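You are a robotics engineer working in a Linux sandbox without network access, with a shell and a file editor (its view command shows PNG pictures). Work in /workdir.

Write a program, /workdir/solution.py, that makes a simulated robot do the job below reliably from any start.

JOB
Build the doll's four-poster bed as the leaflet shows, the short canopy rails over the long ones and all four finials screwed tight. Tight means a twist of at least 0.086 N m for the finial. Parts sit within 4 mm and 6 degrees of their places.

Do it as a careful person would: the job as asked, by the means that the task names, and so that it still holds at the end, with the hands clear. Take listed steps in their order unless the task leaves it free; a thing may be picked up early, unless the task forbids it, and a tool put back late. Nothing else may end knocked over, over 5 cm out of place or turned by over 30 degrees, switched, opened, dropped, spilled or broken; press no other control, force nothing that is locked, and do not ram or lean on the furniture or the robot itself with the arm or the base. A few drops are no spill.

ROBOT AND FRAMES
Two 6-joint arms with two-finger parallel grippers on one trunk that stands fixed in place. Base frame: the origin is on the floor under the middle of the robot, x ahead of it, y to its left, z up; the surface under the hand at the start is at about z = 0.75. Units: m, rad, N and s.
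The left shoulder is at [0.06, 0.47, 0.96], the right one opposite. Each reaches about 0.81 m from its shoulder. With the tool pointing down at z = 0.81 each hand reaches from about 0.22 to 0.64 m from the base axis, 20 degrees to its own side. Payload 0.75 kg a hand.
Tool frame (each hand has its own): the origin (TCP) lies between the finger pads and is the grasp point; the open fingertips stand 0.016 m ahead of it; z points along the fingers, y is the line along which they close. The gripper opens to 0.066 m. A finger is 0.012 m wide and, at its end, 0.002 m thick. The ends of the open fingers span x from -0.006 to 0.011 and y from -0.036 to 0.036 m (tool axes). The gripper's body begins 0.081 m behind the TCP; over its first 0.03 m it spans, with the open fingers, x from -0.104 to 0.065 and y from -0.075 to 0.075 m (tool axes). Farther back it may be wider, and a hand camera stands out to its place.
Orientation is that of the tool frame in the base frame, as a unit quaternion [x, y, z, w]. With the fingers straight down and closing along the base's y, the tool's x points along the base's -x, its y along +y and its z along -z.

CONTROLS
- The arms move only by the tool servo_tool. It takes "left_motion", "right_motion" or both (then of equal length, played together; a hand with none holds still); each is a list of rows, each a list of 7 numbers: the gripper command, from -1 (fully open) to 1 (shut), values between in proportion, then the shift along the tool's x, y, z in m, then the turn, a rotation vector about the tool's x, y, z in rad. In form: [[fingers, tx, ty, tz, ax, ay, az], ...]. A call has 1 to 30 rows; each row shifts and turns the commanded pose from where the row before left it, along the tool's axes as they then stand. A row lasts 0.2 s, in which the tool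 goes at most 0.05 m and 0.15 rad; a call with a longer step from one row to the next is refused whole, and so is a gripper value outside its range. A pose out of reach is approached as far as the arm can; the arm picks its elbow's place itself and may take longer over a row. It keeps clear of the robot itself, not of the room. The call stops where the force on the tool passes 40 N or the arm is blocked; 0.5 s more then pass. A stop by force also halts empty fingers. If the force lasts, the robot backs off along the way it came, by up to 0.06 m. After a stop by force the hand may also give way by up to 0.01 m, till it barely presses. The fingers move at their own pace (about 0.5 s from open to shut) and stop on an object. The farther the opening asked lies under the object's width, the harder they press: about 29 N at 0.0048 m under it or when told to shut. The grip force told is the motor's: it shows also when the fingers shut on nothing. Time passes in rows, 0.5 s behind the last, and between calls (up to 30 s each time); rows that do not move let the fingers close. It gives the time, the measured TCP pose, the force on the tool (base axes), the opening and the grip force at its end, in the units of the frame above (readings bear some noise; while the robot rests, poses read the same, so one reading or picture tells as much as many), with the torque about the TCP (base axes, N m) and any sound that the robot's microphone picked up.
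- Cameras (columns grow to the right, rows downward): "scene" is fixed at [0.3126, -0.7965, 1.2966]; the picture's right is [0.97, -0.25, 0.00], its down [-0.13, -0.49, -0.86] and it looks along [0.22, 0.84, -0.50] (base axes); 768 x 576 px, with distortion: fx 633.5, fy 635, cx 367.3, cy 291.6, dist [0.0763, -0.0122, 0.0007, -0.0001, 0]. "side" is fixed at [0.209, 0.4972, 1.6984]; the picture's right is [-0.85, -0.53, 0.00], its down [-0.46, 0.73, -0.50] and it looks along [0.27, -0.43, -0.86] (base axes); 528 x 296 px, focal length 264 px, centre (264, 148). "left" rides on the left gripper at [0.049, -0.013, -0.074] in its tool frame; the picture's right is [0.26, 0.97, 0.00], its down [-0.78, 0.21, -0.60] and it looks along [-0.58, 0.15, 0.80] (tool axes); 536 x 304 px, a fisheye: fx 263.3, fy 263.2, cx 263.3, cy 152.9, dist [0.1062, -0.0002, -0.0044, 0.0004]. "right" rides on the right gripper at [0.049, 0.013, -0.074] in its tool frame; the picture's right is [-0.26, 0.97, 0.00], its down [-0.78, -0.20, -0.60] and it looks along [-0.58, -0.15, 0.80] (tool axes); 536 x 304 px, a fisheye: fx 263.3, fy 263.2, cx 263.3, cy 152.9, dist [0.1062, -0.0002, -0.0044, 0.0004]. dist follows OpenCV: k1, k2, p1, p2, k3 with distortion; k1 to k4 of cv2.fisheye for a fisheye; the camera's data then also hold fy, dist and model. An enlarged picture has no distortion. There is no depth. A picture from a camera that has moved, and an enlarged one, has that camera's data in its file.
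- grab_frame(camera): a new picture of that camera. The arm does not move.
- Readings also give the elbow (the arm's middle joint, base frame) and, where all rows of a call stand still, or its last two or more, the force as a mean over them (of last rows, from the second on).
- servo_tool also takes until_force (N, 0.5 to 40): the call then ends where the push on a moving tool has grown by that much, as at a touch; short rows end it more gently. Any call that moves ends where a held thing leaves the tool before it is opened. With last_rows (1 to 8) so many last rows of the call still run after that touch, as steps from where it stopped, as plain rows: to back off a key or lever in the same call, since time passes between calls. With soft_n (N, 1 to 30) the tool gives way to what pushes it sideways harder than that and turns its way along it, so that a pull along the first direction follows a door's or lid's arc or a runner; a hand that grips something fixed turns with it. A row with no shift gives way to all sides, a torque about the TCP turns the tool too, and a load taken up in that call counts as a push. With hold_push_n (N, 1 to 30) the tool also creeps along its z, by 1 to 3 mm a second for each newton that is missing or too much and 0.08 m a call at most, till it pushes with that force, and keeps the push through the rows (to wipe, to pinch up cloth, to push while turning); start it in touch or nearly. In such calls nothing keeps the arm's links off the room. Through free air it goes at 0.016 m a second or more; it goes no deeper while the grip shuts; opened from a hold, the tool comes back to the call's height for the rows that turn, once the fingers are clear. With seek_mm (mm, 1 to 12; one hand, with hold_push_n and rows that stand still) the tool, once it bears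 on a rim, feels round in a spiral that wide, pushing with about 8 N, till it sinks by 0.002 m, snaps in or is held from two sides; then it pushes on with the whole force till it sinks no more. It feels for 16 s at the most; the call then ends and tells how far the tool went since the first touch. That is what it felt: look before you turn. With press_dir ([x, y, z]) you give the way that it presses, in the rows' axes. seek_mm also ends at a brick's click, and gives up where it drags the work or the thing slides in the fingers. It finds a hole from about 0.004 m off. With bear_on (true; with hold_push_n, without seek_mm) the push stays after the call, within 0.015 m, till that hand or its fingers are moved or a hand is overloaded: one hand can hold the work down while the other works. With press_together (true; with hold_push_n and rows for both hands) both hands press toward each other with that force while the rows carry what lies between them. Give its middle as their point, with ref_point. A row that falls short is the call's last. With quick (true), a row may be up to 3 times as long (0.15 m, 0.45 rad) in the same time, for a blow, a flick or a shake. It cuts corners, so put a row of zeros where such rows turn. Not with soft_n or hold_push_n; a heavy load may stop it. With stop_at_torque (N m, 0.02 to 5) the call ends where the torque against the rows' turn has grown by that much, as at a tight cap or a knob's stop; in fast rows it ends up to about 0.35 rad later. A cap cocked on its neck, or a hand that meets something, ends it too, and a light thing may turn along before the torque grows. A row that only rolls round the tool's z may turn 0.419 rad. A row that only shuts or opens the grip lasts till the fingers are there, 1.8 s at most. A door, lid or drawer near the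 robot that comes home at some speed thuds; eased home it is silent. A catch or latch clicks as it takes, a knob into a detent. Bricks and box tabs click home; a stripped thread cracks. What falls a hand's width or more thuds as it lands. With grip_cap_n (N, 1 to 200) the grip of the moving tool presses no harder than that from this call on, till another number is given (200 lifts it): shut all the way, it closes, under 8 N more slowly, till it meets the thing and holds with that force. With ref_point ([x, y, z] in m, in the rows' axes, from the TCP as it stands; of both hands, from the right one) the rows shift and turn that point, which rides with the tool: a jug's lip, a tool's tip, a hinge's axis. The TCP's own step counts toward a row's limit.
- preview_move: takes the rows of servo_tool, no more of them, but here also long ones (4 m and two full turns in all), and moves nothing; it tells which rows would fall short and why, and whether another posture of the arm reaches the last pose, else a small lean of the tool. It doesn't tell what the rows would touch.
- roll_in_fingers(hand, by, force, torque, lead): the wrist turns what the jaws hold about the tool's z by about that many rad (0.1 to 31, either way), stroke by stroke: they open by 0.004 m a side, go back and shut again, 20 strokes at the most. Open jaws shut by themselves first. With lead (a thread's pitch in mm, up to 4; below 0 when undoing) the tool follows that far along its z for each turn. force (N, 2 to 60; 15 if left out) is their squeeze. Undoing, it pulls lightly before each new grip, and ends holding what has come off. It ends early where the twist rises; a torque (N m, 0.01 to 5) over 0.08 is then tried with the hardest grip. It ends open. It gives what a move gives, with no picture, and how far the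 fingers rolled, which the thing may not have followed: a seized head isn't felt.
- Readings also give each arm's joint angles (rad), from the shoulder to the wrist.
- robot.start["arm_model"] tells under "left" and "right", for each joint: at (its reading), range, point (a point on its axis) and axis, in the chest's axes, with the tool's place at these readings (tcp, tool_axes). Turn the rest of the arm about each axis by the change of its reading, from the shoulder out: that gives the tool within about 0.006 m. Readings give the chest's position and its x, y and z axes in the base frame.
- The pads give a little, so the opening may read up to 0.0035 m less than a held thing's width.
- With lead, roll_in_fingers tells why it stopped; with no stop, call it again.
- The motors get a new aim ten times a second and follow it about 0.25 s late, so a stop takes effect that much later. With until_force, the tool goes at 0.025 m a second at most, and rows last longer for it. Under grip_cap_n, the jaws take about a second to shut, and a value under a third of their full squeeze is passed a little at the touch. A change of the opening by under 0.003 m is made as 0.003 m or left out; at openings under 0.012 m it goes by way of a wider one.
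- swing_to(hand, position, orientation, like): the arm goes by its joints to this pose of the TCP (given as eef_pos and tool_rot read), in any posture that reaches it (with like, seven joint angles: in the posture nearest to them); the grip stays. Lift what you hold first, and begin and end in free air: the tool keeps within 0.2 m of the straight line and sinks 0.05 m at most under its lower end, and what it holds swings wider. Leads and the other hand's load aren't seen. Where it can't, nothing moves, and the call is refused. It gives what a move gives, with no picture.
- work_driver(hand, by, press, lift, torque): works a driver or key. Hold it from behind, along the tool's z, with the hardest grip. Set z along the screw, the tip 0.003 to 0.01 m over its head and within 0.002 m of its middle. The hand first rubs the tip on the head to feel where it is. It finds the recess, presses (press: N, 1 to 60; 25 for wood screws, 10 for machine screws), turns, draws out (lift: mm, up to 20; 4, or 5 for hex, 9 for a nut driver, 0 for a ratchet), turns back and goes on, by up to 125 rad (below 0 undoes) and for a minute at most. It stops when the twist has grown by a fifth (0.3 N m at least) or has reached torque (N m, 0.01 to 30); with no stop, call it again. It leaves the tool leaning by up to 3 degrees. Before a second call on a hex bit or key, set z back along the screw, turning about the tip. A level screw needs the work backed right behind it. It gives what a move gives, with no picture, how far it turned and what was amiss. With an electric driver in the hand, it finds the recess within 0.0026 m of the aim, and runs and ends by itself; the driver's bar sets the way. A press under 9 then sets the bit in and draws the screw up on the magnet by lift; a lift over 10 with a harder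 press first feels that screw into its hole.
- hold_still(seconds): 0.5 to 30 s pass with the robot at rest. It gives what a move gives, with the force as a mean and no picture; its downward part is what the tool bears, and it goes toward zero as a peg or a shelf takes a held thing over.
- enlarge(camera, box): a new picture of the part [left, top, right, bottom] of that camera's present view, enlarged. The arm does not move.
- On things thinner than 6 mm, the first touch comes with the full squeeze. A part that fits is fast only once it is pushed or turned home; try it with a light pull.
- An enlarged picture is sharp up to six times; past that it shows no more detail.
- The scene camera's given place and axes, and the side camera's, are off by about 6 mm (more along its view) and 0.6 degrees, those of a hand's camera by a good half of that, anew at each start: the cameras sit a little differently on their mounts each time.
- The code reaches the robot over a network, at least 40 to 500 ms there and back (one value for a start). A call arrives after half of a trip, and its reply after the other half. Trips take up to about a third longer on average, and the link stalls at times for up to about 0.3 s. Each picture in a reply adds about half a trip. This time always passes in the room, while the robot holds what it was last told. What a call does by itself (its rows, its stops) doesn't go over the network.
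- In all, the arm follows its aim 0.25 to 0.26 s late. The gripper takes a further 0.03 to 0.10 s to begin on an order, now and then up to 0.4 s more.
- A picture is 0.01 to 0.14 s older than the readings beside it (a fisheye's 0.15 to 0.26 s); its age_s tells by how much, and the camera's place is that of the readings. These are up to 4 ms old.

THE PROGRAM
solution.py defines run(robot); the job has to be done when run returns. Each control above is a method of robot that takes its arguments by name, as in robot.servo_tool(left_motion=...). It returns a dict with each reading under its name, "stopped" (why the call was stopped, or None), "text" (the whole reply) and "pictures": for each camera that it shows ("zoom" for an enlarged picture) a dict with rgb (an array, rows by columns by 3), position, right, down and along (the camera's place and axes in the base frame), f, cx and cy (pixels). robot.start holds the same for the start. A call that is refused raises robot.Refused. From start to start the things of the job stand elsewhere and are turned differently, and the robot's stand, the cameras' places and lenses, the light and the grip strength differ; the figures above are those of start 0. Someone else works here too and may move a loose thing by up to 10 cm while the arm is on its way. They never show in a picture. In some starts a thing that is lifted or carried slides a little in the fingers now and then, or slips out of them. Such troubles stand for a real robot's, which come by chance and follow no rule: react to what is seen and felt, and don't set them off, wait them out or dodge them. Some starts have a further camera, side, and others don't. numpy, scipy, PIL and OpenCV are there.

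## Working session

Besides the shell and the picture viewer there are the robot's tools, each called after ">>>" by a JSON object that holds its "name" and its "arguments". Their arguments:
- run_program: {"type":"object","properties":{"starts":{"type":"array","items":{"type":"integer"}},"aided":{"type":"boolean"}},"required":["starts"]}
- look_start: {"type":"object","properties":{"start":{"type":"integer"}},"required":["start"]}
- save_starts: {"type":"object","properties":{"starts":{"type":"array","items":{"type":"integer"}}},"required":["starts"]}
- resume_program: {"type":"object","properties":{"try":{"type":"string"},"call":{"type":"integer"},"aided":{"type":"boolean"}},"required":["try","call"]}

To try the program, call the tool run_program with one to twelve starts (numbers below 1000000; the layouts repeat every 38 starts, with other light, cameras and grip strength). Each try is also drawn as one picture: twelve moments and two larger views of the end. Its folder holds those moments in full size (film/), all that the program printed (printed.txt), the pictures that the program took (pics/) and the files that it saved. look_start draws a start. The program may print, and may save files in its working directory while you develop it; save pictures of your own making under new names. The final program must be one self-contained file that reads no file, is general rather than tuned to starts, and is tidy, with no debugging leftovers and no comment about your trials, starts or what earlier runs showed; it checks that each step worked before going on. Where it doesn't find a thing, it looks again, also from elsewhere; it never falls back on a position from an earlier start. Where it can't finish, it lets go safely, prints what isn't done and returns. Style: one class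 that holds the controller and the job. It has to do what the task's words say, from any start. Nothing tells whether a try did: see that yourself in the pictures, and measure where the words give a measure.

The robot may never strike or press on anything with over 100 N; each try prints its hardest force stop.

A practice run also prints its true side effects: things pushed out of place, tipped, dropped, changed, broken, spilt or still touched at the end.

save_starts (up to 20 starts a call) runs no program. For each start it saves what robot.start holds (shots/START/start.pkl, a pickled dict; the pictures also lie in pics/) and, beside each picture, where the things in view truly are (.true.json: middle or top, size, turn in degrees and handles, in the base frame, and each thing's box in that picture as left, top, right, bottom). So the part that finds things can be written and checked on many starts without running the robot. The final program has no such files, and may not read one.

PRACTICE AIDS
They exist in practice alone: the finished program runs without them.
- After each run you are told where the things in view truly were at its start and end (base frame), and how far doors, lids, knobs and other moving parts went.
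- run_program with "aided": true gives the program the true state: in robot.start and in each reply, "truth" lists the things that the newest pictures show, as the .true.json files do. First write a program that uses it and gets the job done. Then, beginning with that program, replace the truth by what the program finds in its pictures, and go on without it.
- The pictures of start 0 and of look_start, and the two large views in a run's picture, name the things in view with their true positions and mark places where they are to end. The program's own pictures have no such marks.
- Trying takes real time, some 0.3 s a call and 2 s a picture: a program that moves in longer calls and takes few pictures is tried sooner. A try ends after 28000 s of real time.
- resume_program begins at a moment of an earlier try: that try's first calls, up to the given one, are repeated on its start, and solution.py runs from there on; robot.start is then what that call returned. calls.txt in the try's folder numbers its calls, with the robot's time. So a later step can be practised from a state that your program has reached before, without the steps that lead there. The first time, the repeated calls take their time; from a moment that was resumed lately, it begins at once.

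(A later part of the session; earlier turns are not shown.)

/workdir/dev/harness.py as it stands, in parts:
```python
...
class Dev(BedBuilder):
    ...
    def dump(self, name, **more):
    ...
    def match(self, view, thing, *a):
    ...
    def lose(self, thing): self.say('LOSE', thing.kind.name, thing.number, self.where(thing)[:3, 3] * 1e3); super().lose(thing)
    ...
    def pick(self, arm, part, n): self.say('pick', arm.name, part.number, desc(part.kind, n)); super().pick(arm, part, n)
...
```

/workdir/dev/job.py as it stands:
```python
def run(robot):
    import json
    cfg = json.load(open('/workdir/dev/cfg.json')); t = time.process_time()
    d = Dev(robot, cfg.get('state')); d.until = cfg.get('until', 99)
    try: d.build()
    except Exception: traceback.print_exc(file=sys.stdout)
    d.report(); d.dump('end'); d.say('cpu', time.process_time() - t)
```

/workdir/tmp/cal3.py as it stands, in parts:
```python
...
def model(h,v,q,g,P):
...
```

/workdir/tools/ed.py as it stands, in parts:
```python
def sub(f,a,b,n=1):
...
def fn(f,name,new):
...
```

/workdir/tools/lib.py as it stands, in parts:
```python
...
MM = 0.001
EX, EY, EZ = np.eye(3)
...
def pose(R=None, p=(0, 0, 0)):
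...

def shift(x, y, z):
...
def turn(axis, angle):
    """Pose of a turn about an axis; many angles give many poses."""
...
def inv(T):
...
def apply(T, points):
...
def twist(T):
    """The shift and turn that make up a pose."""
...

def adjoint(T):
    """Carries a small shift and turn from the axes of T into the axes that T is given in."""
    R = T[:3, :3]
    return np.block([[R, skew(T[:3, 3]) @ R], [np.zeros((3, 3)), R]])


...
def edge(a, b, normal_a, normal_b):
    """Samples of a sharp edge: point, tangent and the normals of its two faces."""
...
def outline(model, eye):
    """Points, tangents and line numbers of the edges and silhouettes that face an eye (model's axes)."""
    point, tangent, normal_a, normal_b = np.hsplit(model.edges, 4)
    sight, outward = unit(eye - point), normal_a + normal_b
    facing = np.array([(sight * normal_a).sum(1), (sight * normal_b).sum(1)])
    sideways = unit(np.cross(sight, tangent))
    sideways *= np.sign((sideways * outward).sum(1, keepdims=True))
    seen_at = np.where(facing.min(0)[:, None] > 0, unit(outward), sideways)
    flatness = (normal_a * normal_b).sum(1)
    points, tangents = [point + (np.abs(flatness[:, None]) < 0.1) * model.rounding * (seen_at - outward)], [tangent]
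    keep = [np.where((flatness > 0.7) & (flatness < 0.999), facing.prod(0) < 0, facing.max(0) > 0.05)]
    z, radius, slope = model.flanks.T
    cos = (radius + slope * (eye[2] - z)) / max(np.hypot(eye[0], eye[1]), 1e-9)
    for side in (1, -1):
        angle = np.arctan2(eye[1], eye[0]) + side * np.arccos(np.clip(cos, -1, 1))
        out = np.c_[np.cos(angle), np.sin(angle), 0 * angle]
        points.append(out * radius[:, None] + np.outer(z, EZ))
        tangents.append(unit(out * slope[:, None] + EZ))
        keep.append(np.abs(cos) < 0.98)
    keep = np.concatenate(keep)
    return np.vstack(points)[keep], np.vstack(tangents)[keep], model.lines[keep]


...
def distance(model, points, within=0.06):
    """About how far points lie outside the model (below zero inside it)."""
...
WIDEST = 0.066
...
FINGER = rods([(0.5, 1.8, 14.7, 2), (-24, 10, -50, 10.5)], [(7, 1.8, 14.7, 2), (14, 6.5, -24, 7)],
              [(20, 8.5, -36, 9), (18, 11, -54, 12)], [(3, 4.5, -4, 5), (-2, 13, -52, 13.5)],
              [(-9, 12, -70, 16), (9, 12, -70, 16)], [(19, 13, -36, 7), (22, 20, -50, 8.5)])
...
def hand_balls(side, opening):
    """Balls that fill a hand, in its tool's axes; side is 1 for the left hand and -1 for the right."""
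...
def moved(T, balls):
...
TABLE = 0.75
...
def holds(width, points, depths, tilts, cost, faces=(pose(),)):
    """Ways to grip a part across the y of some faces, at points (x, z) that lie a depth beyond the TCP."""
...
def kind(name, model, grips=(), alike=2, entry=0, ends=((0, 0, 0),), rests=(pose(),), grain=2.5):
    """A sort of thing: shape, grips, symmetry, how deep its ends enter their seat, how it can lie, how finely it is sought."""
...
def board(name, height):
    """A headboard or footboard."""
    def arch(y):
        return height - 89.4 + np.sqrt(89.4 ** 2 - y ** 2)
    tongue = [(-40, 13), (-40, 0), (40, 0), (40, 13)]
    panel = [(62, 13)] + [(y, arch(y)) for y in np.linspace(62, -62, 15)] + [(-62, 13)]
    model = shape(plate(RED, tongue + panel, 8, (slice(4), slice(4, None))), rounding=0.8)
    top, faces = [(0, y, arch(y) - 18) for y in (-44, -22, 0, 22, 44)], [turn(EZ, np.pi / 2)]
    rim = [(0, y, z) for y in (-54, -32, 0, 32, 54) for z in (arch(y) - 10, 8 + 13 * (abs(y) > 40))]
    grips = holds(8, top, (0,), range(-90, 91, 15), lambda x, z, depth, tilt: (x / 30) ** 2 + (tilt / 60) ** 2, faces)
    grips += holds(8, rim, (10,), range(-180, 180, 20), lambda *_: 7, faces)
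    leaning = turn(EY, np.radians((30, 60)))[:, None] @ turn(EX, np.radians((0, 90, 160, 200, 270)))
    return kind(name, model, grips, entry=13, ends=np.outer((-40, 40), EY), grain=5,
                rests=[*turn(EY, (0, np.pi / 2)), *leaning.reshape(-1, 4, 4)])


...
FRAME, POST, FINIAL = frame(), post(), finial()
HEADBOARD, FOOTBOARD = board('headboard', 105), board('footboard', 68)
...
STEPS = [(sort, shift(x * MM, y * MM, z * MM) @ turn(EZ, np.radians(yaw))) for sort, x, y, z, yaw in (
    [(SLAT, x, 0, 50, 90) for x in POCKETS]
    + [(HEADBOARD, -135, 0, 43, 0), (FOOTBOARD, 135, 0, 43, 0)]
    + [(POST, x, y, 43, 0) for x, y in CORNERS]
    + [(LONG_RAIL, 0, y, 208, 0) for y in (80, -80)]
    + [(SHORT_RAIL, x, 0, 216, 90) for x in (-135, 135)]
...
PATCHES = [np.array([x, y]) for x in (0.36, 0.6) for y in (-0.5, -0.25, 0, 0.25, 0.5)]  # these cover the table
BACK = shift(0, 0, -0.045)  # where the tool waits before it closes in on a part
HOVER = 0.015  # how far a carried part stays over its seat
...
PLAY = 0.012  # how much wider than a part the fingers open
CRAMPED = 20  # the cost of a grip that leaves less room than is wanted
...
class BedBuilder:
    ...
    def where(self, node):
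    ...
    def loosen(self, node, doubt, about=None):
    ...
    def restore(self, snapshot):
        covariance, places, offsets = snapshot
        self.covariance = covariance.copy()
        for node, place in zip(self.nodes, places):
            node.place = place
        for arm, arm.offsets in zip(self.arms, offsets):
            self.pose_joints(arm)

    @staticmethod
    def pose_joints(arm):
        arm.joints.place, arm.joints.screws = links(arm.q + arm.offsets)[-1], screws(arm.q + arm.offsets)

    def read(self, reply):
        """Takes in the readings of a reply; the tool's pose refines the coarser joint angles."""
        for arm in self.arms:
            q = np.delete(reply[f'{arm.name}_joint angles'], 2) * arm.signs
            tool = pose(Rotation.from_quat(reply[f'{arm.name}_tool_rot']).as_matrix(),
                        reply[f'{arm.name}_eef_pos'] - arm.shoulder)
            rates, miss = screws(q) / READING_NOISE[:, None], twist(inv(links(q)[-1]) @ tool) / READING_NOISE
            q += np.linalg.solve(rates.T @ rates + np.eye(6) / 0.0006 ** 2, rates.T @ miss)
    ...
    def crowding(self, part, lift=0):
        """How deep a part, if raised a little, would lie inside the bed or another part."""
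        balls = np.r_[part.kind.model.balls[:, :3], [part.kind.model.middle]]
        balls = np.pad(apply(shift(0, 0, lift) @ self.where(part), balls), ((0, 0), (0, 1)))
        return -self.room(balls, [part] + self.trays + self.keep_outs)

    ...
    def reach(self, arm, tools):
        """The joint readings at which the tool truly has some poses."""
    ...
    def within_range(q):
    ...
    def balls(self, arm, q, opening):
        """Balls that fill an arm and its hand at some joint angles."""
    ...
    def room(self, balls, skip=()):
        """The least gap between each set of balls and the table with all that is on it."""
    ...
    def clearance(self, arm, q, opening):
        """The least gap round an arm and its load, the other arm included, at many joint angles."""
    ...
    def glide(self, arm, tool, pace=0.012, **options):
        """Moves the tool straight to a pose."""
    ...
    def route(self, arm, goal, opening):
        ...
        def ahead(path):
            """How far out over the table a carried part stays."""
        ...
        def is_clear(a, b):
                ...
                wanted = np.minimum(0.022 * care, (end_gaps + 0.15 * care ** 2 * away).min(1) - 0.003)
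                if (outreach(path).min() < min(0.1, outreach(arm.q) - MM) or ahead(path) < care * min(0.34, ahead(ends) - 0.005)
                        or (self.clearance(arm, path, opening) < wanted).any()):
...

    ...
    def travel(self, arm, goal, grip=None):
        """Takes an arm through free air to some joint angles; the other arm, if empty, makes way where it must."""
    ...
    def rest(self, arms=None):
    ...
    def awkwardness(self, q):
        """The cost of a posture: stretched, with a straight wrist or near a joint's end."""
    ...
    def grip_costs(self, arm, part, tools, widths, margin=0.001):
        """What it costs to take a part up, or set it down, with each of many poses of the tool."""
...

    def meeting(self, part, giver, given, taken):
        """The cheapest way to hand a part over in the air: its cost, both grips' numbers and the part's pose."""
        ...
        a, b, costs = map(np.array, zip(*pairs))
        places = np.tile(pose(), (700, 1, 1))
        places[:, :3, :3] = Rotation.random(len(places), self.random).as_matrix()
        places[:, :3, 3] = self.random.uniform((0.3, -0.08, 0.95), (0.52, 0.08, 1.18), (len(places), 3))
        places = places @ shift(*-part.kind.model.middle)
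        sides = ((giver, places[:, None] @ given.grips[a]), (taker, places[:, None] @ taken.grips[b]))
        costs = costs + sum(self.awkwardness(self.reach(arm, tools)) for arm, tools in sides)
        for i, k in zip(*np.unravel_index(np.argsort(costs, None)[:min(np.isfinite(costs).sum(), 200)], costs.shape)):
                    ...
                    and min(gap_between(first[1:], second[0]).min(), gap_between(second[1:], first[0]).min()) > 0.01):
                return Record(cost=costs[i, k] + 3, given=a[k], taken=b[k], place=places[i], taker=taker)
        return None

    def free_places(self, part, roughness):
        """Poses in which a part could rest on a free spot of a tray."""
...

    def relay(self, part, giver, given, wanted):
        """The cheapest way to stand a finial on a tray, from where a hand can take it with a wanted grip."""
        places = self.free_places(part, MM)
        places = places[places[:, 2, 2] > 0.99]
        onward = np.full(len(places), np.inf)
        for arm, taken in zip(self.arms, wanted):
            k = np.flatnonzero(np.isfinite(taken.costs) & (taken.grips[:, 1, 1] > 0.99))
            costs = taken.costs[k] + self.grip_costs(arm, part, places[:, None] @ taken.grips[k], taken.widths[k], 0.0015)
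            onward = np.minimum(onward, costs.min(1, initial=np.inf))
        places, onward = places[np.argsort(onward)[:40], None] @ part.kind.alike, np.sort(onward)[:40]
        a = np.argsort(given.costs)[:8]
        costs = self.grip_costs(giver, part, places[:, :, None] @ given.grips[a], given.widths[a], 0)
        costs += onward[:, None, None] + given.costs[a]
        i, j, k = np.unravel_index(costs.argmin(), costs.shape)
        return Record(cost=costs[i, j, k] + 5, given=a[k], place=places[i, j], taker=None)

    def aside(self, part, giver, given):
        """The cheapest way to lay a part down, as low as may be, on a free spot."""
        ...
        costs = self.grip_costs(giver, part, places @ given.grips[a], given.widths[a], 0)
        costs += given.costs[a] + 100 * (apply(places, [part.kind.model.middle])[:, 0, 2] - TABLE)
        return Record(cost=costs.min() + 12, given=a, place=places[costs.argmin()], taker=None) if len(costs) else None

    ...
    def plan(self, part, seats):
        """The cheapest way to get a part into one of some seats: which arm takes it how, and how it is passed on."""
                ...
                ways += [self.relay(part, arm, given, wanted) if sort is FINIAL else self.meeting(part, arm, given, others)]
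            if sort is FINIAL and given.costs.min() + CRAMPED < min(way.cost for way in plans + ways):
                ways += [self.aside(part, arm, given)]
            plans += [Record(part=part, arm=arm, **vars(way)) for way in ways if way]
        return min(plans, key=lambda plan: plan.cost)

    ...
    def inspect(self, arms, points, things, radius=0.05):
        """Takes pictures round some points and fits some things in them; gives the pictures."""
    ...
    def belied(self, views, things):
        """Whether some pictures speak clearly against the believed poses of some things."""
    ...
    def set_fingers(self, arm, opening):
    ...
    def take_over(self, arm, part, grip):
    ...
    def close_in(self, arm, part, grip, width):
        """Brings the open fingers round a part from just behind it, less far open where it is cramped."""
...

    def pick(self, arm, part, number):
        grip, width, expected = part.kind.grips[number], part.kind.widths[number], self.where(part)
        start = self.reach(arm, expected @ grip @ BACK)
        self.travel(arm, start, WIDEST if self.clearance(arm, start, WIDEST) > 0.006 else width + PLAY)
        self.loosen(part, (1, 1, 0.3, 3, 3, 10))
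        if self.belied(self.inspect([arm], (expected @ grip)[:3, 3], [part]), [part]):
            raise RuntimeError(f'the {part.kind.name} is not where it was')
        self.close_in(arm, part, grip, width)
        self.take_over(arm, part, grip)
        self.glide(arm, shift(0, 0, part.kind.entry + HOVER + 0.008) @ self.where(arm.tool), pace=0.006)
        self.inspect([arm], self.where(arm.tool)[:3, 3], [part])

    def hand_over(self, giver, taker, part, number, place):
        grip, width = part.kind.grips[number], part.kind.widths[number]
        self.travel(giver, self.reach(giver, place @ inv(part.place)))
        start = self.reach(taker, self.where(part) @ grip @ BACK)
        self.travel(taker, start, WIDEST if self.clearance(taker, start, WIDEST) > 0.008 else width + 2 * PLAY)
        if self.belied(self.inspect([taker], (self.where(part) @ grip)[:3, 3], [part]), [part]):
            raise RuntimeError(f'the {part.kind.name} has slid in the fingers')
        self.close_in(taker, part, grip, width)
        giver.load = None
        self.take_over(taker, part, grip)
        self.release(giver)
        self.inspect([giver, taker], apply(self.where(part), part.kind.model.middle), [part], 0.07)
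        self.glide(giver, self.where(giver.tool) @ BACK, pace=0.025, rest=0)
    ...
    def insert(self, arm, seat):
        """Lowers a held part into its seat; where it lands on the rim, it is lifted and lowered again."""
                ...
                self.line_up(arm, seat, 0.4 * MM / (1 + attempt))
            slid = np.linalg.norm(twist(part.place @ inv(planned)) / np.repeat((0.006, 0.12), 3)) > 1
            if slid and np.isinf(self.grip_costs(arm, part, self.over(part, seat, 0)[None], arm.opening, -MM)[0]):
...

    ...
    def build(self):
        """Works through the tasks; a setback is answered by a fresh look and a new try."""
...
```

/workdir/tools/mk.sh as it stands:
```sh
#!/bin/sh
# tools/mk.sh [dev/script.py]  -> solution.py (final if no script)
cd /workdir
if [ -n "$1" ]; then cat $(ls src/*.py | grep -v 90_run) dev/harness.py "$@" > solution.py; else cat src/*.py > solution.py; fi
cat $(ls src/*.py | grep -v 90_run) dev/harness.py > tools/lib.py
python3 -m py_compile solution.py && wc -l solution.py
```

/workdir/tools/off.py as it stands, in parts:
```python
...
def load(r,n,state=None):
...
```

View /workdir/tmp/a.png

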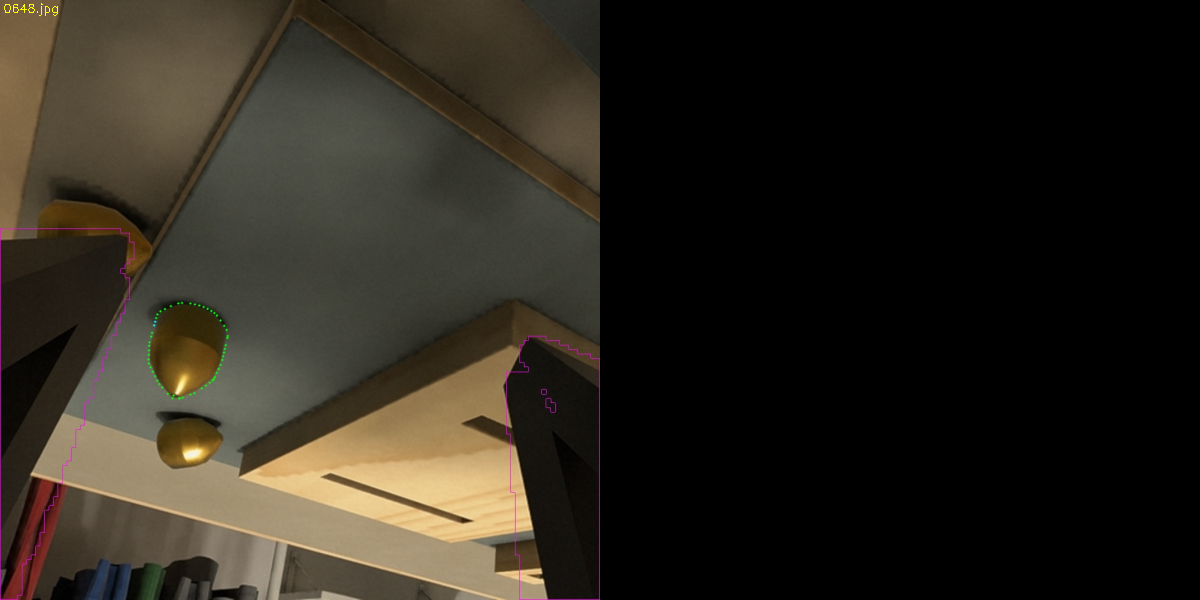

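```bash
cd /workdir && grep -h TEXT runs/025*/log.txt | sed 's/^#[0-9]* //; s/[0-9.]\+/N/g' | cut -c1-110 | sort | uniq -c | sort -rn | head -20; python3 - <<'E'
import json,glob
for s in range(20):
    for f in glob.glob(f'/workdir/shots/{s}/pics/*scene*.true.json'):
        j=json.load(open(f)); j=j if isinstance(j,list) else j.get('things',j)
        print(s,[t['yaw'] for t in j if 'frame' in t['name']],end='; ')
print(); print([t for t in j if 'frame' in t['name']])
E
cd runs; ls 025_start42/pics | head -20; python3 ../tools/mont.py ../tmp/a.png 2 640 $(ls 025_start42/pics/*zoom*.png | sed -n '2p;4p') $(ls 025_start38/pics/*zoom*.png | sed -n '2p;4p')
```

```text
      1 TEXT stopped in row N (right hand): the held thing left the tool; the commanded pose is now the measured one
      1 TEXT stopped in row N (left hand): the held thing left the tool; the commanded pose is now the measured one
      1 TEXT heard: thud
0 [-94.0]; 1 [-94.0]; 2 [-85.0]; 3 [-88.0]; 4 [92.0]; 5 [-84.0]; 6 [-93.0]; 7 [-92.0]; 8 [-90.0]; 9 [81.0]; 10 [-82.0]; 11 [-95.0]; 12 [-88.0]; 13 [-83.0]; 14 [-90.0]; 15 [-93.0]; 16 [-91.0]; 17 [-88.0]; 18 [-84.0]; 19 [-90.0]; 
[{'name': 'doll bed frame', 'centre': [0.514, -0.012, 0.78], 'size': [0.296, 0.186, 0.06], 'yaw': -90.0, 'tilt': 0, 'foot_top_z': [0.75, 0.81], 'box': [217, 231, 437, 360]}]
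000_left.json
000_left.png
000_right.json
000_right.png
000_scene.json
000_scene.png
000_side.json
000_side.png
005_zoom.json
005_zoom.png
009_zoom.json
009_zoom.png
012_zoom.json
012_zoom.png
016_zoom.json
016_zoom.png
019_zoom.json
019_zoom.png
025_zoom.json
025_zoom.png
```

View /workdir/tmp/a.png

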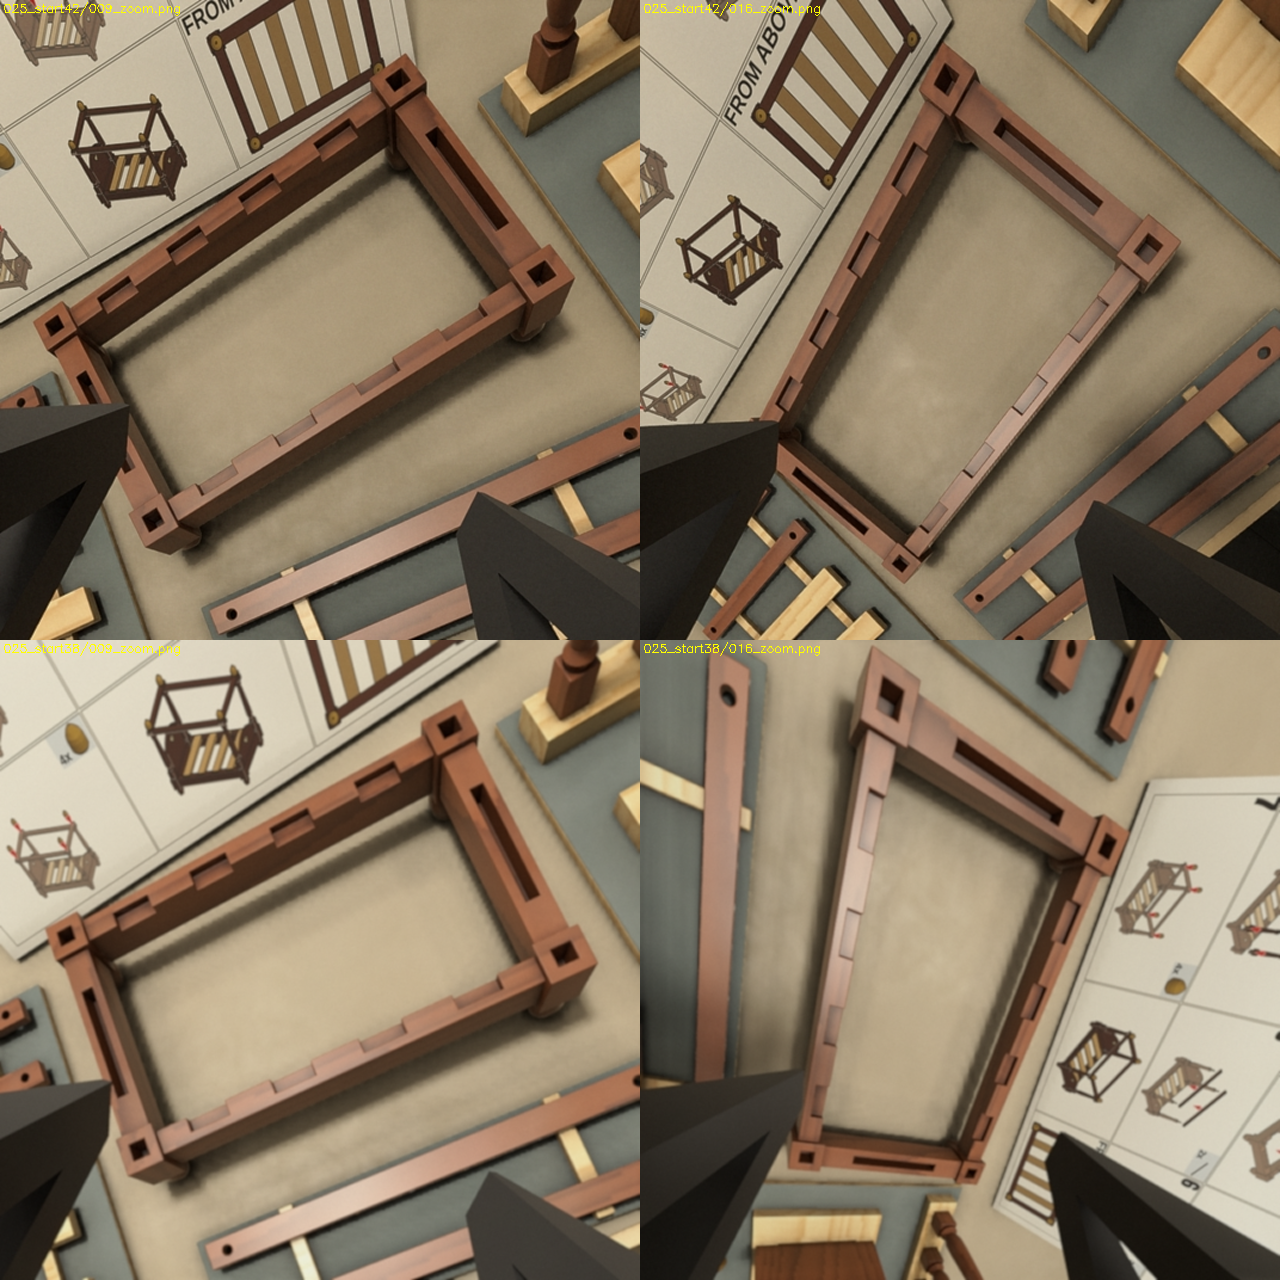

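```bash
cd /workdir && python3 - <<'E'
import cv2,numpy as np
im=cv2.imread('shots/4/pics/000_scene.png')
import glob
print(glob.glob('runs/002*/pics/*')[:20])
E
cd runs; python3 ../tools/mont.py ../tmp/a.png 2 640 $(ls 002_start0/pics/*zoom*.png | sed -n '1,2p')
```

```text
['runs/002_start0/pics/011_zoom.png', 'runs/002_start0/pics/007_zoom.json', 'runs/002_start0/pics/012_zoom.json', 'runs/002_start0/pics/004_zoom.png', 'runs/002_start0/pics/013_zoom.json', 'runs/002_start0/pics/008_zoom.png', 'runs/002_start0/pics/000_scene.png', 'runs/002_start0/pics/003_zoom.json', 'runs/002_start0/pics/005_zoom.png', 'runs/002_start0/pics/000_left.json', 'runs/002_start0/pics/000_left.png', 'runs/002_start0/pics/015_zoom.json', 'runs/002_start0/pics/002_zoom.json', 'runs/002_start0/pics/000_scene.json', 'runs/002_start0/pics/012_zoom.png', 'runs/002_start0/pics/011_zoom.json', 'runs/002_start0/pics/007_zoom.png', 'runs/002_start0/pics/010_zoom.json', 'runs/002_start0/pics/014_zoom.json', 'runs/002_start0/pics/008_zoom.json']
```

View /workdir/tmp/a.png

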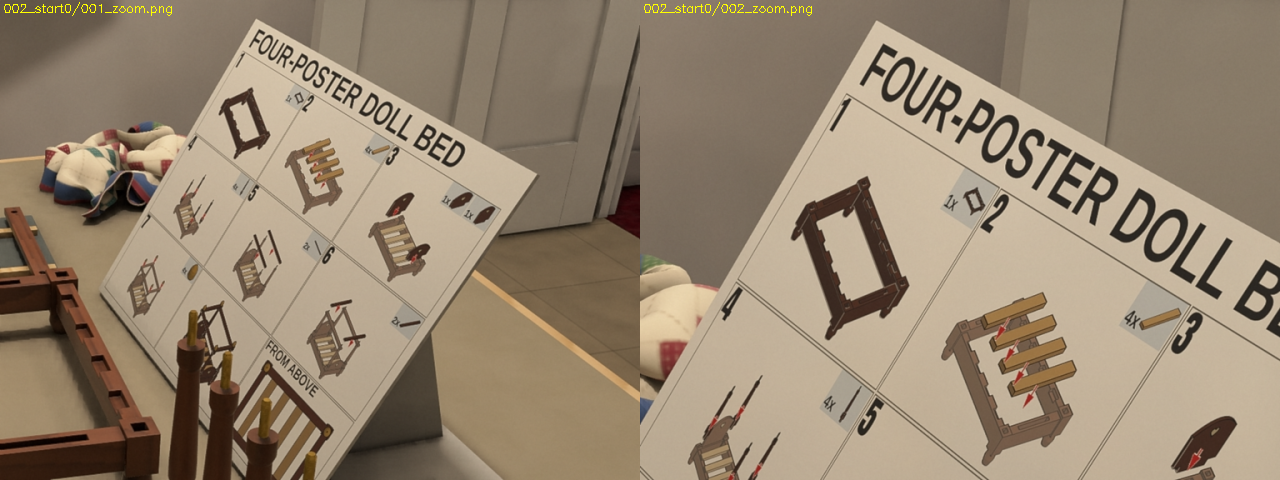

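```bash
cd /workdir && python3 - <<'E'
import glob,re,os
tot={}
for d in sorted(glob.glob('runs/0*_start*')):
    f=d+'/log.txt'
    if not os.path.exists(f): continue
    L=open(f).read().split('\n'); r=d[5:8]; last=''; step=''
    for i,l in enumerate(L):
        if '=== STEP' in l: step=l
        if re.match(r'#\d+ (pick|over) ',l): last=l; tot[r]=tot.get(r,0)+1
        if 'TEXT' in l and 'left the tool' in l: print(d[5:],l.split()[0],l.split()[5],'|',' '.join(step.split()[3:8]),'|',' '.join(last.split())[:60])
print(tot,sum(tot.values()))
E
cat dev/drop.py
```

```text
015_start0 #117 13 |  | #13 pick right 28 (0,0,20 t0 w21)
019_start0 #110 3 | 17 finial 08:19:47 | #13 pick right 28 (0,-3,19 t15 w21)
020_start0 #8 3 |  | 
022_start16 #103 8 | 0 task02 fit a slat | #95 pick left 14 (34,0,11 t30 w26)
022_start17 #216 4 | 3 task05 fit a slat | #215 over right (32,0,12 t20 w26) [ 422.7 54.8 1065.6]
022_start17 #616 8 | 11 task20 fit a long | #609 pick right 12 (-39,0,9 t40 w18)
022_start3 #651 6 | 15 task17 fit a finial | #643 pick right 29 (-10,0,12 t78 w21)
025_start40 #853 5 | 17 task21 fit a finial | #842 pick right 26 (-9,-2,6 t110 w21)
025_start42 #1205 5 | ti29 task25 tighten a finial | #754 pick right 26 (-9,2,6 t110 w21)
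{'011': 30, '012': 90, '014': 1, '015': 1, '016': 2, '017': 1, '018': 1, '019': 1, '021': 4, '022': 143, '024': 97, '025': 151} 522
class Drop(Dev):
    armed = None
    def command(self, arm, aims, grip=None, **o):
        if self.armed is not None and arm.load and self.lifted:
            n, self.armed = self.armed, None
            aims = list(aims[:n + 2]); path = [arm.aim] + aims
            tools = links(np.array(path))[-1]; rows = []
            for k, step in enumerate(inv(tools[:-1]) @ tools[1:]):
                g = 1.0 if k < len(aims) - 2 else 1 - 2 * (arm.opening + .006) / WIDEST
                m = 2 if np.linalg.norm(twist(step)[:3]) > .049 or np.linalg.norm(twist(step)[3:]) > .149 else 1
                rows += [[float(g), *(twist(step) / m).tolist()]] * m
            self.read(self.robot.servo_tool(**{arm.name + '_motion': rows})); arm.aim = path[-1]
            self.say('INJECTED drop of', arm.load.kind.name, apply(self.where(arm.load), arm.load.kind.model.middle) * 1e3)
            raise RuntimeError('injected')
        return super().command(arm, aims, grip, **o)
    def pick(self, *a): self.lifted = False; super().pick(*a); self.lifted = True
    def carry(self, sort, seat):
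        parts = [p for p in self.things if p.kind is sort and (self.holder(p) or not self.is_seated(p))]
        if self.victim in parts: parts = [self.victim]
        arm, seat = self.fetch(parts, seat @ sort.alike)
        if self.armed is not None: self.travel(arm, self.reach(arm, self.where(self.frame) @ shift(0, 0, sort.entry + HOVER) @ seat @ inv(arm.load.place)))
        if seat[2, 3] < 0.1: self.install(sort, seat)
        else: self.put_aside(arm)
        self.done = True
    def lose(self, t):
        if self.holder(t): self.victim = t
        super().lose(t)
    def tasks(self):
        if not self.surveyed: return super().tasks()
        lost = [t for t in super().tasks() if t[1] == self.search]
        return lost or ([] if self.done else [('carry a ' + self.step[0].name, self.carry, self.step)])
    def tell(self):
        for t in self.robot.truth:
            if t['tilt'] > 3 and t['name'] != 'finial': self.say('truth', t['name'], np.array(t['centre']) * 1e3, t['yaw'], t['tilt'])
    def find(self, *a): r = super().find(*a); self.tell(); return r
def run(robot):
    d = Drop(robot); d.until = 70; d.victim = None
    r = np.random.default_rng(int(os.getcwd().split('start')[-1]))
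    try:
        for k in [4, 5, 6] + list(r.permutation([0, 10, 12, 14])):
            d.step, d.done, d.armed = STEPS[k], False, int(r.integers(0, 10))
            n, shaken = 0, False
            while (tasks := d.tasks()) and n < 4:
                w, m, a = ('recover', d.recover, ()) if shaken else tasks[0]
                shaken = not d.attempt(w, m, *a); n += shaken
                if shaken and m == d.search: d.things.remove(a[0]); a[0].place = shift(9, 9, 9); break
                if shaken and d.armed is None and n > 1 and not any(x.load or x.grip == 0 for x in d.arms): break
            d.say('RESULT', STEPS[k][0].name, d.done, n)
    except Exception: traceback.print_exc(file=sys.stdout)
    d.dump('end')
```

```bash
cd /workdir && cp -r src tmp/src_v4 && cat tools/ed.py && python3 - <<'E'
import sys; sys.path.insert(0,'tools')
from ed import *
fn('75','pick','''    def pick(self, arm, part, number):
        """Takes a part up; one that turns out to have been moved is left for a new plan."""
        grip, width, expected = part.kind.grips[number], part.kind.widths[number], self.where(part)
        start = self.reach(arm, expected @ grip @ BACK)
        self.travel(arm, start, WIDEST if self.clearance(arm, start, WIDEST) > 0.006 else width + PLAY)
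        self.loosen(part, (1, 1, 0.3, 3, 3, 10))
        if self.belied(self.inspect([arm], (expected @ grip)[:3, 3], [part]), [part]):
            raise RuntimeError(f'the {part.kind.name} is not where it was')
        if differ(expected @ grip, self.where(part) @ grip, 0.012, 0.2):
            return self.loosen(part, (3, 3, 1, 10, 10, 30))
        self.close_in(arm, part, grip, width)
        self.take_over(arm, part, grip)
        self.glide(arm, shift(0, 0, part.kind.entry + HOVER + 0.008) @ self.where(arm.tool), pace=0.006)
        self.inspect([arm], self.where(arm.tool)[:3, 3], [part])
        if part.kind is FINIAL:
            self.draw_in(arm)

    def draw_in(self, arm):
        """Takes a part that can roll away from the table's edge before it is raised."""
        tool = self.where(arm.tool)
        q = self.reach(arm, shift(INLAND - tool[0, 3], 0, 0.012) @ tool)
        if tool[0, 3] < INLAND and self.within_range(q) and self.clearance(arm, q, arm.opening) > 0.005:
            self.travel(arm, q)
''')
sub('10','''def adjoint(T):''','''def differ(a, b, far, angle):
    """Whether two poses lie farther apart than a distance or an angle."""
    return np.linalg.norm(twist(inv(a) @ b) / np.repeat((far, angle), 3)) > 1


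def adjoint(T):''')
sub('76','np.linalg.norm(twist(part.place @ inv(planned)) / np.repeat((0.006, 0.12), 3)) > 1','differ(inv(planned), inv(part.place), 0.006, 0.12)')
sub('20','BACK = shift',"INLAND = 0.42  # from here on, what falls is safe from the table's near edge\nBACK = shift")
fn('70','relay','''    def relay(self, part, giver, given, wanted):
        """The cheapest way to put a finial on a tray, from where a hand can take it with a better grip."""
        places, again = self.free_places(part, MM), min(taken.costs.min() for taken in wanted) + 10
        k, onward = np.flatnonzero(FINIAL.grips[:, 1, 1] > 0.99), np.inf
        for arm, taken in zip(self.arms, wanted):
            costs = self.grip_costs(arm, part, places[:, None] @ taken.grips[k], taken.widths[k], 0.0015)
            onward = np.minimum(onward, (costs + np.minimum(taken.costs[k], again)).min(1) + self.peril(part, places))
        best = np.concatenate([np.argsort(onward + 99 * side * (places[:, 2, 2] > 0.9))[:25] for side in (1, -1)])
        places, a = places[best, None] @ part.kind.alike, np.argsort(given.costs)[:12]
        costs = self.grip_costs(giver, part, places[:, :, None] @ given.grips[a], given.widths[a], 0)
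        costs += onward[best, None, None] + given.costs[a]
        i, j, k = np.unravel_index(costs.argmin(), costs.shape)
        return Record(cost=costs[i, j, k] + 5, given=a[k], place=places[i, j], taker=None)
''')
sub('70','''            if sort is FINIAL and given.costs.min() + CRAMPED < min(way.cost for way in plans + ways):
                ways += [self.aside(part, arm, given)]
''','')
sub('70','''    def meeting(self''','''    @staticmethod
    def peril(part, places):
        """The cost of having a part high up or near the table's edge."""
        x, _, z = apply(places, [part.kind.model.middle])[:, 0].T
        return 30 * np.maximum(0, INLAND - x) + 8 * (z - TABLE)

    def meeting(self''')
sub('70',"self.random.uniform((0.3, -0.08, 0.95), (0.52, 0.08, 1.18), (len(places), 3))","self.random.uniform((0.32, -0.1, 0.88), (0.54, 0.1, 1.16), (len(places), 3))")
sub('70',"np.tile(pose(), (700, 1, 1))","np.tile(pose(), (1500, 1, 1))")
sub('70','''        places = places @ shift(*-part.kind.model.middle)
''','''        places = places @ shift(*-part.kind.model.middle)
        places = places[self.room(moved(places, part.kind.model.balls[::3]), [part]) > 0.028][:800]
''')
sub('70',"costs = costs + sum(self.awkwardness(self.reach(arm, tools)) for arm, tools in sides)","costs = costs + self.peril(part, places)[:, None] + sum(self.awkwardness(self.reach(*side)) for side in sides)")
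sub('70',"return Record(cost=costs[i, k] + 3, given","return Record(cost=costs[i, k] + 2, given")
sub('70',"        costs += given.costs[a] + 100 * (apply(places, [part.kind.model.middle])[:, 0, 2] - TABLE)","        costs += self.peril(part, places) + 100 * (apply(places, [part.kind.model.middle])[:, 0, 2] - TABLE)")
sub('50','care * min(0.34, ahead(ends) - 0.005)','care * min(0.38, ahead(ends) - 0.005)')
sub('40','''        """How deep a part, if raised a little, would lie inside the bed or another part."""''','''        """How deep a part, if raised a little, would lie inside another thing; the trays have slots for all but finials."""''')
sub('40',"[part] + self.trays + self.keep_outs)","[part] + self.trays * (part.kind is not FINIAL) + self.keep_outs)")
sub('20','''    leaning = turn(EY, np.radians((30, 60)))''','''    for side in (1, -1):
        flat = turn(EY, (np.pi / 2, -np.pi / 2))
        grips += holds(48, [(0, 49.5 * side, 12.5)], (13.5,), (0,), lambda *_: 14, turn(EX, side * np.pi / 4) @ flat)
        if height < 80:
            grips += holds(39, [(0, 58 * side, 30)], (13.5,), (0,), lambda *_: 12, turn(EX, side * 1.27) @ flat)
    leaning = turn(EY, np.radians((30, 60)))''')
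E
tools/mk.sh dev/job.py; cat tmp/t3.py; python3 - <<'E'
import sys; sys.path.insert(0,'/workdir/tools')
from off import *
for k in HEADBOARD,FOOTBOARD:
    for g,w in zip(k.grips,k.widths):
        if w>.01:
            out=[]
            for o in (0,.012):
                b=moved(g,hand_balls(1,w+o)); d=distance(k.model,b[:,:3])-b[:,3]; n=len(FINGER); out+=[d[:n].min()*1e3,d[n:2*n].min()*1e3]
            print(k.name,w,np.array(out))
E
```

```text
def sub(f,a,b,n=1):
    p='/workdir/'+(f if '/' in f else __import__('glob').glob('/workdir/src/'+f+'*')[0][9:]); s=open(p).read()
    assert s.count(a)>=1 and (n==0 or s.count(a)==n),(f,s.count(a),a[:60]); open(p,'w').write(s.replace(a,b))
def fn(f,name,new):
    "replace a whole function or method"
    import re
    p='/workdir/'+(f if '/' in f else __import__('glob').glob('/workdir/src/'+f+'*')[0][9:]); L=open(p).read().split('\n')
    i=[k for k,l in enumerate(L) if re.match(r'\s*def '+name+r'\(',l)]; assert len(i)==1,(name,i); i=i[0]
    ind=len(L[i])-len(L[i].lstrip()); j=i+1
    while j<len(L) and (not L[j].strip() or len(L[j])-len(L[j].lstrip())>ind): j+=1
    while not L[j-1].strip(): j-=1
    if L[i-1].strip().startswith('@'): i-=1
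    L[i:j]=new.strip('\n').split('\n') if new else []
    if not new: del L[i-(1 if ind else 2):i]
    open(p,'w').write('\n'.join(L))
2070 solution.py
import sys; sys.path.insert(0,'/workdir/tools')
from dry import *
import re
print({k.name:len(k.grips) for k in KINDS.values() if len(k.grips)})
for r in sys.argv[1:]:
    log=open(rundir(r)+'/log.txt').read().split('\n'); task=None
    for l in log:
        if m:=re.search(r'task\d\d',l): task=m.group()
        if m:=re.search(r'FOUND .* (\d+) \[',l): num=int(m.group(1))
        if 'no grip brings' in l:
            e=Dev(None,rundir(r)+'/st/%s.pkl'%task) if 0 else None
            d=Dry.__new__(Dry); d.__dict__.update(Un(open(rundir(r)+'/st/%s.pkl'%task,'rb')).load()); d.robot=Fake(None); d.out=[]; d.hidden=[]
            part=d.nodes[num]; sort,seat=d.step; t=time.process_time()
            try: d.fetch([part],seat@sort.alike); d.out.append('OK')
            except RuntimeError as e: d.out.append(str(e))
            print(r,task,sort.name,(d.where(part)[2,:3]*100).round(),*d.out,'%.1f'%(time.process_time()-t))
headboard 0.048 [0.1 0.1 4.2 4.2]
headboard 0.048 [0.3 0.3 4.3 4.3]
headboard 0.048 [0.3 0.3 4.3 4.3]
headboard 0.048 [0.1 0.1 4.2 4.2]
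headboard 0.048 [0.1 0.1 4.2 4.2]
headboard 0.048 [0.3 0.3 4.3 4.3]
headboard 0.048 [0.3 0.3 4.3 4.3]
headboard 0.048 [0.1 0.1 4.2 4.2]
footboard 0.048 [0.1 0.1 4.2 4.2]
footboard 0.048 [0.3 0.3 4.3 4.3]
footboard 0.048 [0.3 0.3 4.3 4.3]
footboard 0.048 [0.1 0.1 4.2 4.2]
footboard 0.048 [0.1 0.1 4.2 4.2]
footboard 0.048 [0.3 0.3 4.3 4.3]
footboard 0.048 [0.3 0.3 4.3 4.3]
footboard 0.048 [0.1 0.1 4.2 4.2]
```

```bash
cd /workdir && python3 - <<'E'
import sys; sys.path.insert(0,'tools')
from ed import *
sub('20','''        if height < 80:
            grips += holds(39, [(0, 58 * side, 30)], (13.5,), (0,), lambda *_: 12, turn(EX, side * 1.27) @ flat)
''','')
E
cat > dev/flat.py <<'E'
class Flat(Dev):
    def lay(self, sort, spot):
        part = next(p for p in self.things if p.kind is sort); arm = self.arms[1]
        costs = self.grip_costs(arm, part, self.where(part) @ sort.grips, sort.widths) + sort.costs
        self.pick(arm, part, costs.argmin())
        R = turn(EZ, self.random.uniform(0, 7, 200)) @ turn(EY, 0.75); R[:, :2, 3] = spot; R[:, 2, 3] = TABLE + 0.02
        q = self.reach(arm, R @ inv(part.place)); ok = self.within_range(q) & (self.clearance(arm, q, .03) > 0.005)
        self.travel(arm, q[ok][0]); self.set_fingers(arm, 0.066); self.glide(arm, self.where(arm.tool) @ BACK)
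        self.lose(part); arm.load = None; self.rest()
    def tasks(self):
        return [t for t in super().tasks() if t[1] == self.survey or t[1] == self.search and t[2][0].kind is not FINIAL or t[1] == self.install and t[2] is self.step]
def run(robot):
    d = Flat(robot); d.until = 14; d.step = None
    try:
        d.build()
        for d.step in STEPS[4:6]:
            d.lay(d.step[0], d.where(d.trays[2])[:2, 3] + (0, -0.22)); d.build()
    except Exception: traceback.print_exc(file=sys.stdout)
    d.dump('end')
E
tools/mk.sh dev/flat.py; (python3 tools/dry.py 0 1 2 3 4 & python3 tools/dry.py 5 6 7 8 9; wait) 2>&1 | cut -c1-250
```

```text
2080 solution.py
0 [512.  51.] calls 178 rows 1923 overs 3 downs 1 cpu 25 l18/t45 r14/t45 l45/t0 r45/t0
5 [516. 106.] calls 193 rows 2280 overs 4 downs 2 cpu 35 r10/t55 l22/t35 l45/t0 r20/t35
1 [523. -42.] calls 200 rows 2220 overs 5 downs 2 cpu 25 l25/t25 l13/t55 r45/t0 r19/t45
6 [512. -42.] calls 174 rows 1738 overs 4 downs 0 cpu 18 r45/t0 r19/t45 l46/t0 l12/t45
2 [519. -52.] calls 173 rows 1755 overs 4 downs 0 cpu 21 r45/t0 l25/t15 l14/t45 r17/t45
7 [502.  60.] calls 180 rows 2004 overs 3 downs 1 cpu 26 l45/t0 r45/t0 r14/t45 l20/t45
3 [514. -69.] calls 175 rows 1896 overs 4 downs 0 cpu 22 l12/t45 r45/t0 r19/t45 l23/t25
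8 [525. 116.] calls 187 rows 2065 overs 3 downs 2 cpu 27 r20/t45 r10/t55 l19/t35 l45/t0
4 [528.  53.] calls 193 rows 2117 overs 3 downs 3 cpu 24 r23/t25 l19/t45 r13/t55 l45/t0
9 [476.   5.] calls 179 rows 1907 overs 3 downs 1 cpu 28 l17/t45 r45/t0 r22/t45 l45/t0
```

>>> {"name": "run_program", "arguments": {"starts": [44,45], "aided": true}}

```text
start 44: the program ran to its end; ended at 493 s after 202 calls; force stops 0; side effects: dollbed headboard on the floor; picture: runs/027_start44/film.png
truly, at the start (base frame, m): doll bed frame middle [0.512, -0.041, 0.78], turned -93.0 degrees; bed slat middle [0.329, 0.27, 0.771], turned -94.0 degrees; bed slat middle [0.387, 0.266, 0.771], turned -94.0 degrees; bed slat middle [0.445, 0.262, 0.771], turned -94.0 degrees; bed slat middle [0.503, 0.257, 0.771], turned -94.0 degrees; doll bed headboard middle [0.455, -0.297, 0.811], turned -89.0 degrees; doll bed footboard middle [0.456, -0.387, 0.793], turned -89.0 degrees; bedpost middle [0.59, -0.257, 0.853], turned -89.0 degrees; bedpost middle [0.59, -0.313, 0.853], turned -89.0 degrees; bedpost middle [0.591, -0.369, 0.853], turned -89.0 degrees; bedpost middle [0.592, -0.425, 0.853], turned -89.0 degrees; long canopy rail middle [0.317, -0.05, 0.77], turned -90.0 degrees; short canopy rail middle [0.558, 0.253, 0.77], turned -94.0 degrees; long canopy rail middle [0.369, -0.05, 0.77], turned -90.0 degrees; short canopy rail middle [0.612, 0.249, 0.77], turned -94.0 degrees; finial middle [0.289, -0.248, 0.76], turned 154.0 degrees
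truly, at the end (base frame, m): doll bed frame middle [0.512, -0.041, 0.78], turned -93.0 degrees; bed slat middle [0.329, 0.27, 0.771], turned -94.0 degrees; bed slat middle [0.387, 0.266, 0.771], turned -94.0 degrees; bed slat middle [0.445, 0.262, 0.771], turned -94.0 degrees; bed slat middle [0.503, 0.257, 0.771], turned -94.0 degrees; doll bed headboard middle [-0.371, -0.725, 0.079], turned 158.0 degrees; doll bed footboard middle [0.456, -0.387, 0.793], turned -89.0 degrees; bedpost middle [0.59, -0.257, 0.853], turned -89.0 degrees; bedpost middle [0.59, -0.313, 0.853], turned -89.0 degrees; bedpost middle [0.591, -0.369, 0.853], turned -89.0 degrees; bedpost middle [0.592, -0.425, 0.853], turned -89.0 degrees; long canopy rail middle [0.317, -0.05, 0.77], turned -90.0 degrees; short canopy rail middle [0.558, 0.253, 0.77], turned -94.0 degrees; long canopy rail middle [0.369, -0.05, 0.77], turned -90.0 degrees; short canopy rail middle [0.612, 0.249, 0.77], turned -94.0 degrees; finial middle [0.289, -0.248, 0.76], turned 154.0 degrees
Setback while trying to fit a headboard: the fingers did not get hold of the headboard
Setback while trying to fit a headboard: the fingers did not get hold of the headboard
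Setback while trying to fit a headboard: the fingers did not get hold of the headboard
Setback while trying to fit a headboard: the fingers did not get hold of the headboard
Setback while trying to fit a headboard: the fingers did not get hold of the headboard
Setback while trying to fit a headboard: the fingers did not get hold of the headboard
Traceback (most recent call last):
  File "solution.py", line 2078, in run
    d.lay(d.step[0], d.where(d.trays[2])[:2, 3] + (0, -0.22)); d.build()
                                                               ~~~~~~~^^
  File "solution.py", line 1929, in build
    self.attempt('withdraw', self.withdraw, arm)
    ~~~~~~~~~~~~^^^^^^^^^^^^^^^^^^^^^^^^^^^^^^^^
  File "solution.py", line 2056, in attempt
    if os.path.exists('/workdir/dev/STOP') or self.count >= getattr(self, 'until', 99): raise KeyError('stop')
                                                                                        ^^^^^^^^^^^^^^^^^^^^^^
KeyError: 'stop'

start 45: the program ran to its end; ended at 436 s after 200 calls; force stops 0; side effects: none; picture: runs/027_start45/film.png
truly, at the start (base frame, m): doll bed frame middle [0.502, 0.06, 0.78], turned -92.0 degrees; bed slat middle [0.325, 0.378, 0.771], turned -96.0 degrees; bed slat middle [0.383, 0.372, 0.771], turned -96.0 degrees; bed slat middle [0.441, 0.366, 0.771], turned -96.0 degrees; bed slat middle [0.498, 0.36, 0.771], turned -96.0 degrees; doll bed headboard middle [0.45, -0.21, 0.811], turned -90.0 degrees; doll bed footboard middle [0.45, -0.3, 0.793], turned -90.0 degrees; bedpost middle [0.585, -0.171, 0.853], turned -90.0 degrees; bedpost middle [0.585, -0.227, 0.853], turned -90.0 degrees; bedpost middle [0.585, -0.283, 0.853], turned -90.0 degrees; bedpost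 middle [0.585, -0.339, 0.853], turned -90.0 degrees; long canopy rail middle [0.309, 0.056, 0.77], turned -87.0 degrees; short canopy rail middle [0.554, 0.354, 0.77], turned -96.0 degrees; long canopy rail middle [0.361, 0.059, 0.77], turned -87.0 degrees; short canopy rail middle [0.608, 0.349, 0.77], turned -96.0 degrees; finial middle [0.346, -0.153, 0.768], turned -16.0 degrees
truly, at the end (base frame, m): doll bed frame middle [0.502, 0.06, 0.78], turned -92.0 degrees; bed slat middle [0.325, 0.378, 0.771], turned -96.0 degrees; bed slat middle [0.383, 0.372, 0.771], turned -96.0 degrees; bed slat middle [0.441, 0.366, 0.771], turned -96.0 degrees; bed slat middle [0.498, 0.36, 0.771], turned -96.0 degrees; doll bed headboard middle [0.387, -0.394, 0.754], turned -160.0 degrees; doll bed footboard middle [0.439, -0.277, 0.793], turned -95.0 degrees; bedpost middle [0.584, -0.16, 0.853], turned -95.0 degrees; bedpost middle [0.579, -0.216, 0.853], turned -95.0 degrees; bedpost middle [0.575, -0.272, 0.853], turned -95.0 degrees; bedpost middle [0.569, -0.327, 0.853], turned -95.0 degrees; long canopy rail middle [0.309, 0.056, 0.77], turned -87.0 degrees; short canopy rail middle [0.554, 0.354, 0.77], turned -96.0 degrees; long canopy rail middle [0.361, 0.059, 0.77], turned -87.0 degrees; short canopy rail middle [0.608, 0.349, 0.77], turned -96.0 degrees; finial middle [0.346, -0.105, 0.768], turned 84.0 degrees
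Setback while trying to fit a headboard: the fingers did not get hold of the headboard
Setback while trying to fit a headboard: the fingers did not get hold of the headboard
Setback while trying to fit a headboard: the fingers did not get hold of the headboard
Setback while trying to fit a headboard: the fingers did not get hold of the headboard
Setback while trying to fit a headboard: the fingers did not get hold of the headboard
Setback while trying to fit a headboard: the fingers did not get hold of the headboard
Traceback (most recent call last):
  File "solution.py", line 2078, in run
    d.lay(d.step[0], d.where(d.trays[2])[:2, 3] + (0, -0.22)); d.build()
                                                               ~~~~~~~^^
  File "solution.py", line 1929, in build
    self.attempt('withdraw', self.withdraw, arm)
    ~~~~~~~~~~~~^^^^^^^^^^^^^^^^^^^^^^^^^^^^^^^^
  File "solution.py", line 2056, in attempt
    if os.path.exists('/workdir/dev/STOP') or self.count >= getattr(self, 'until', 99): raise KeyError('stop')
                                                                                        ^^^^^^^^^^^^^^^^^^^^^^
KeyError: 'stop'
```

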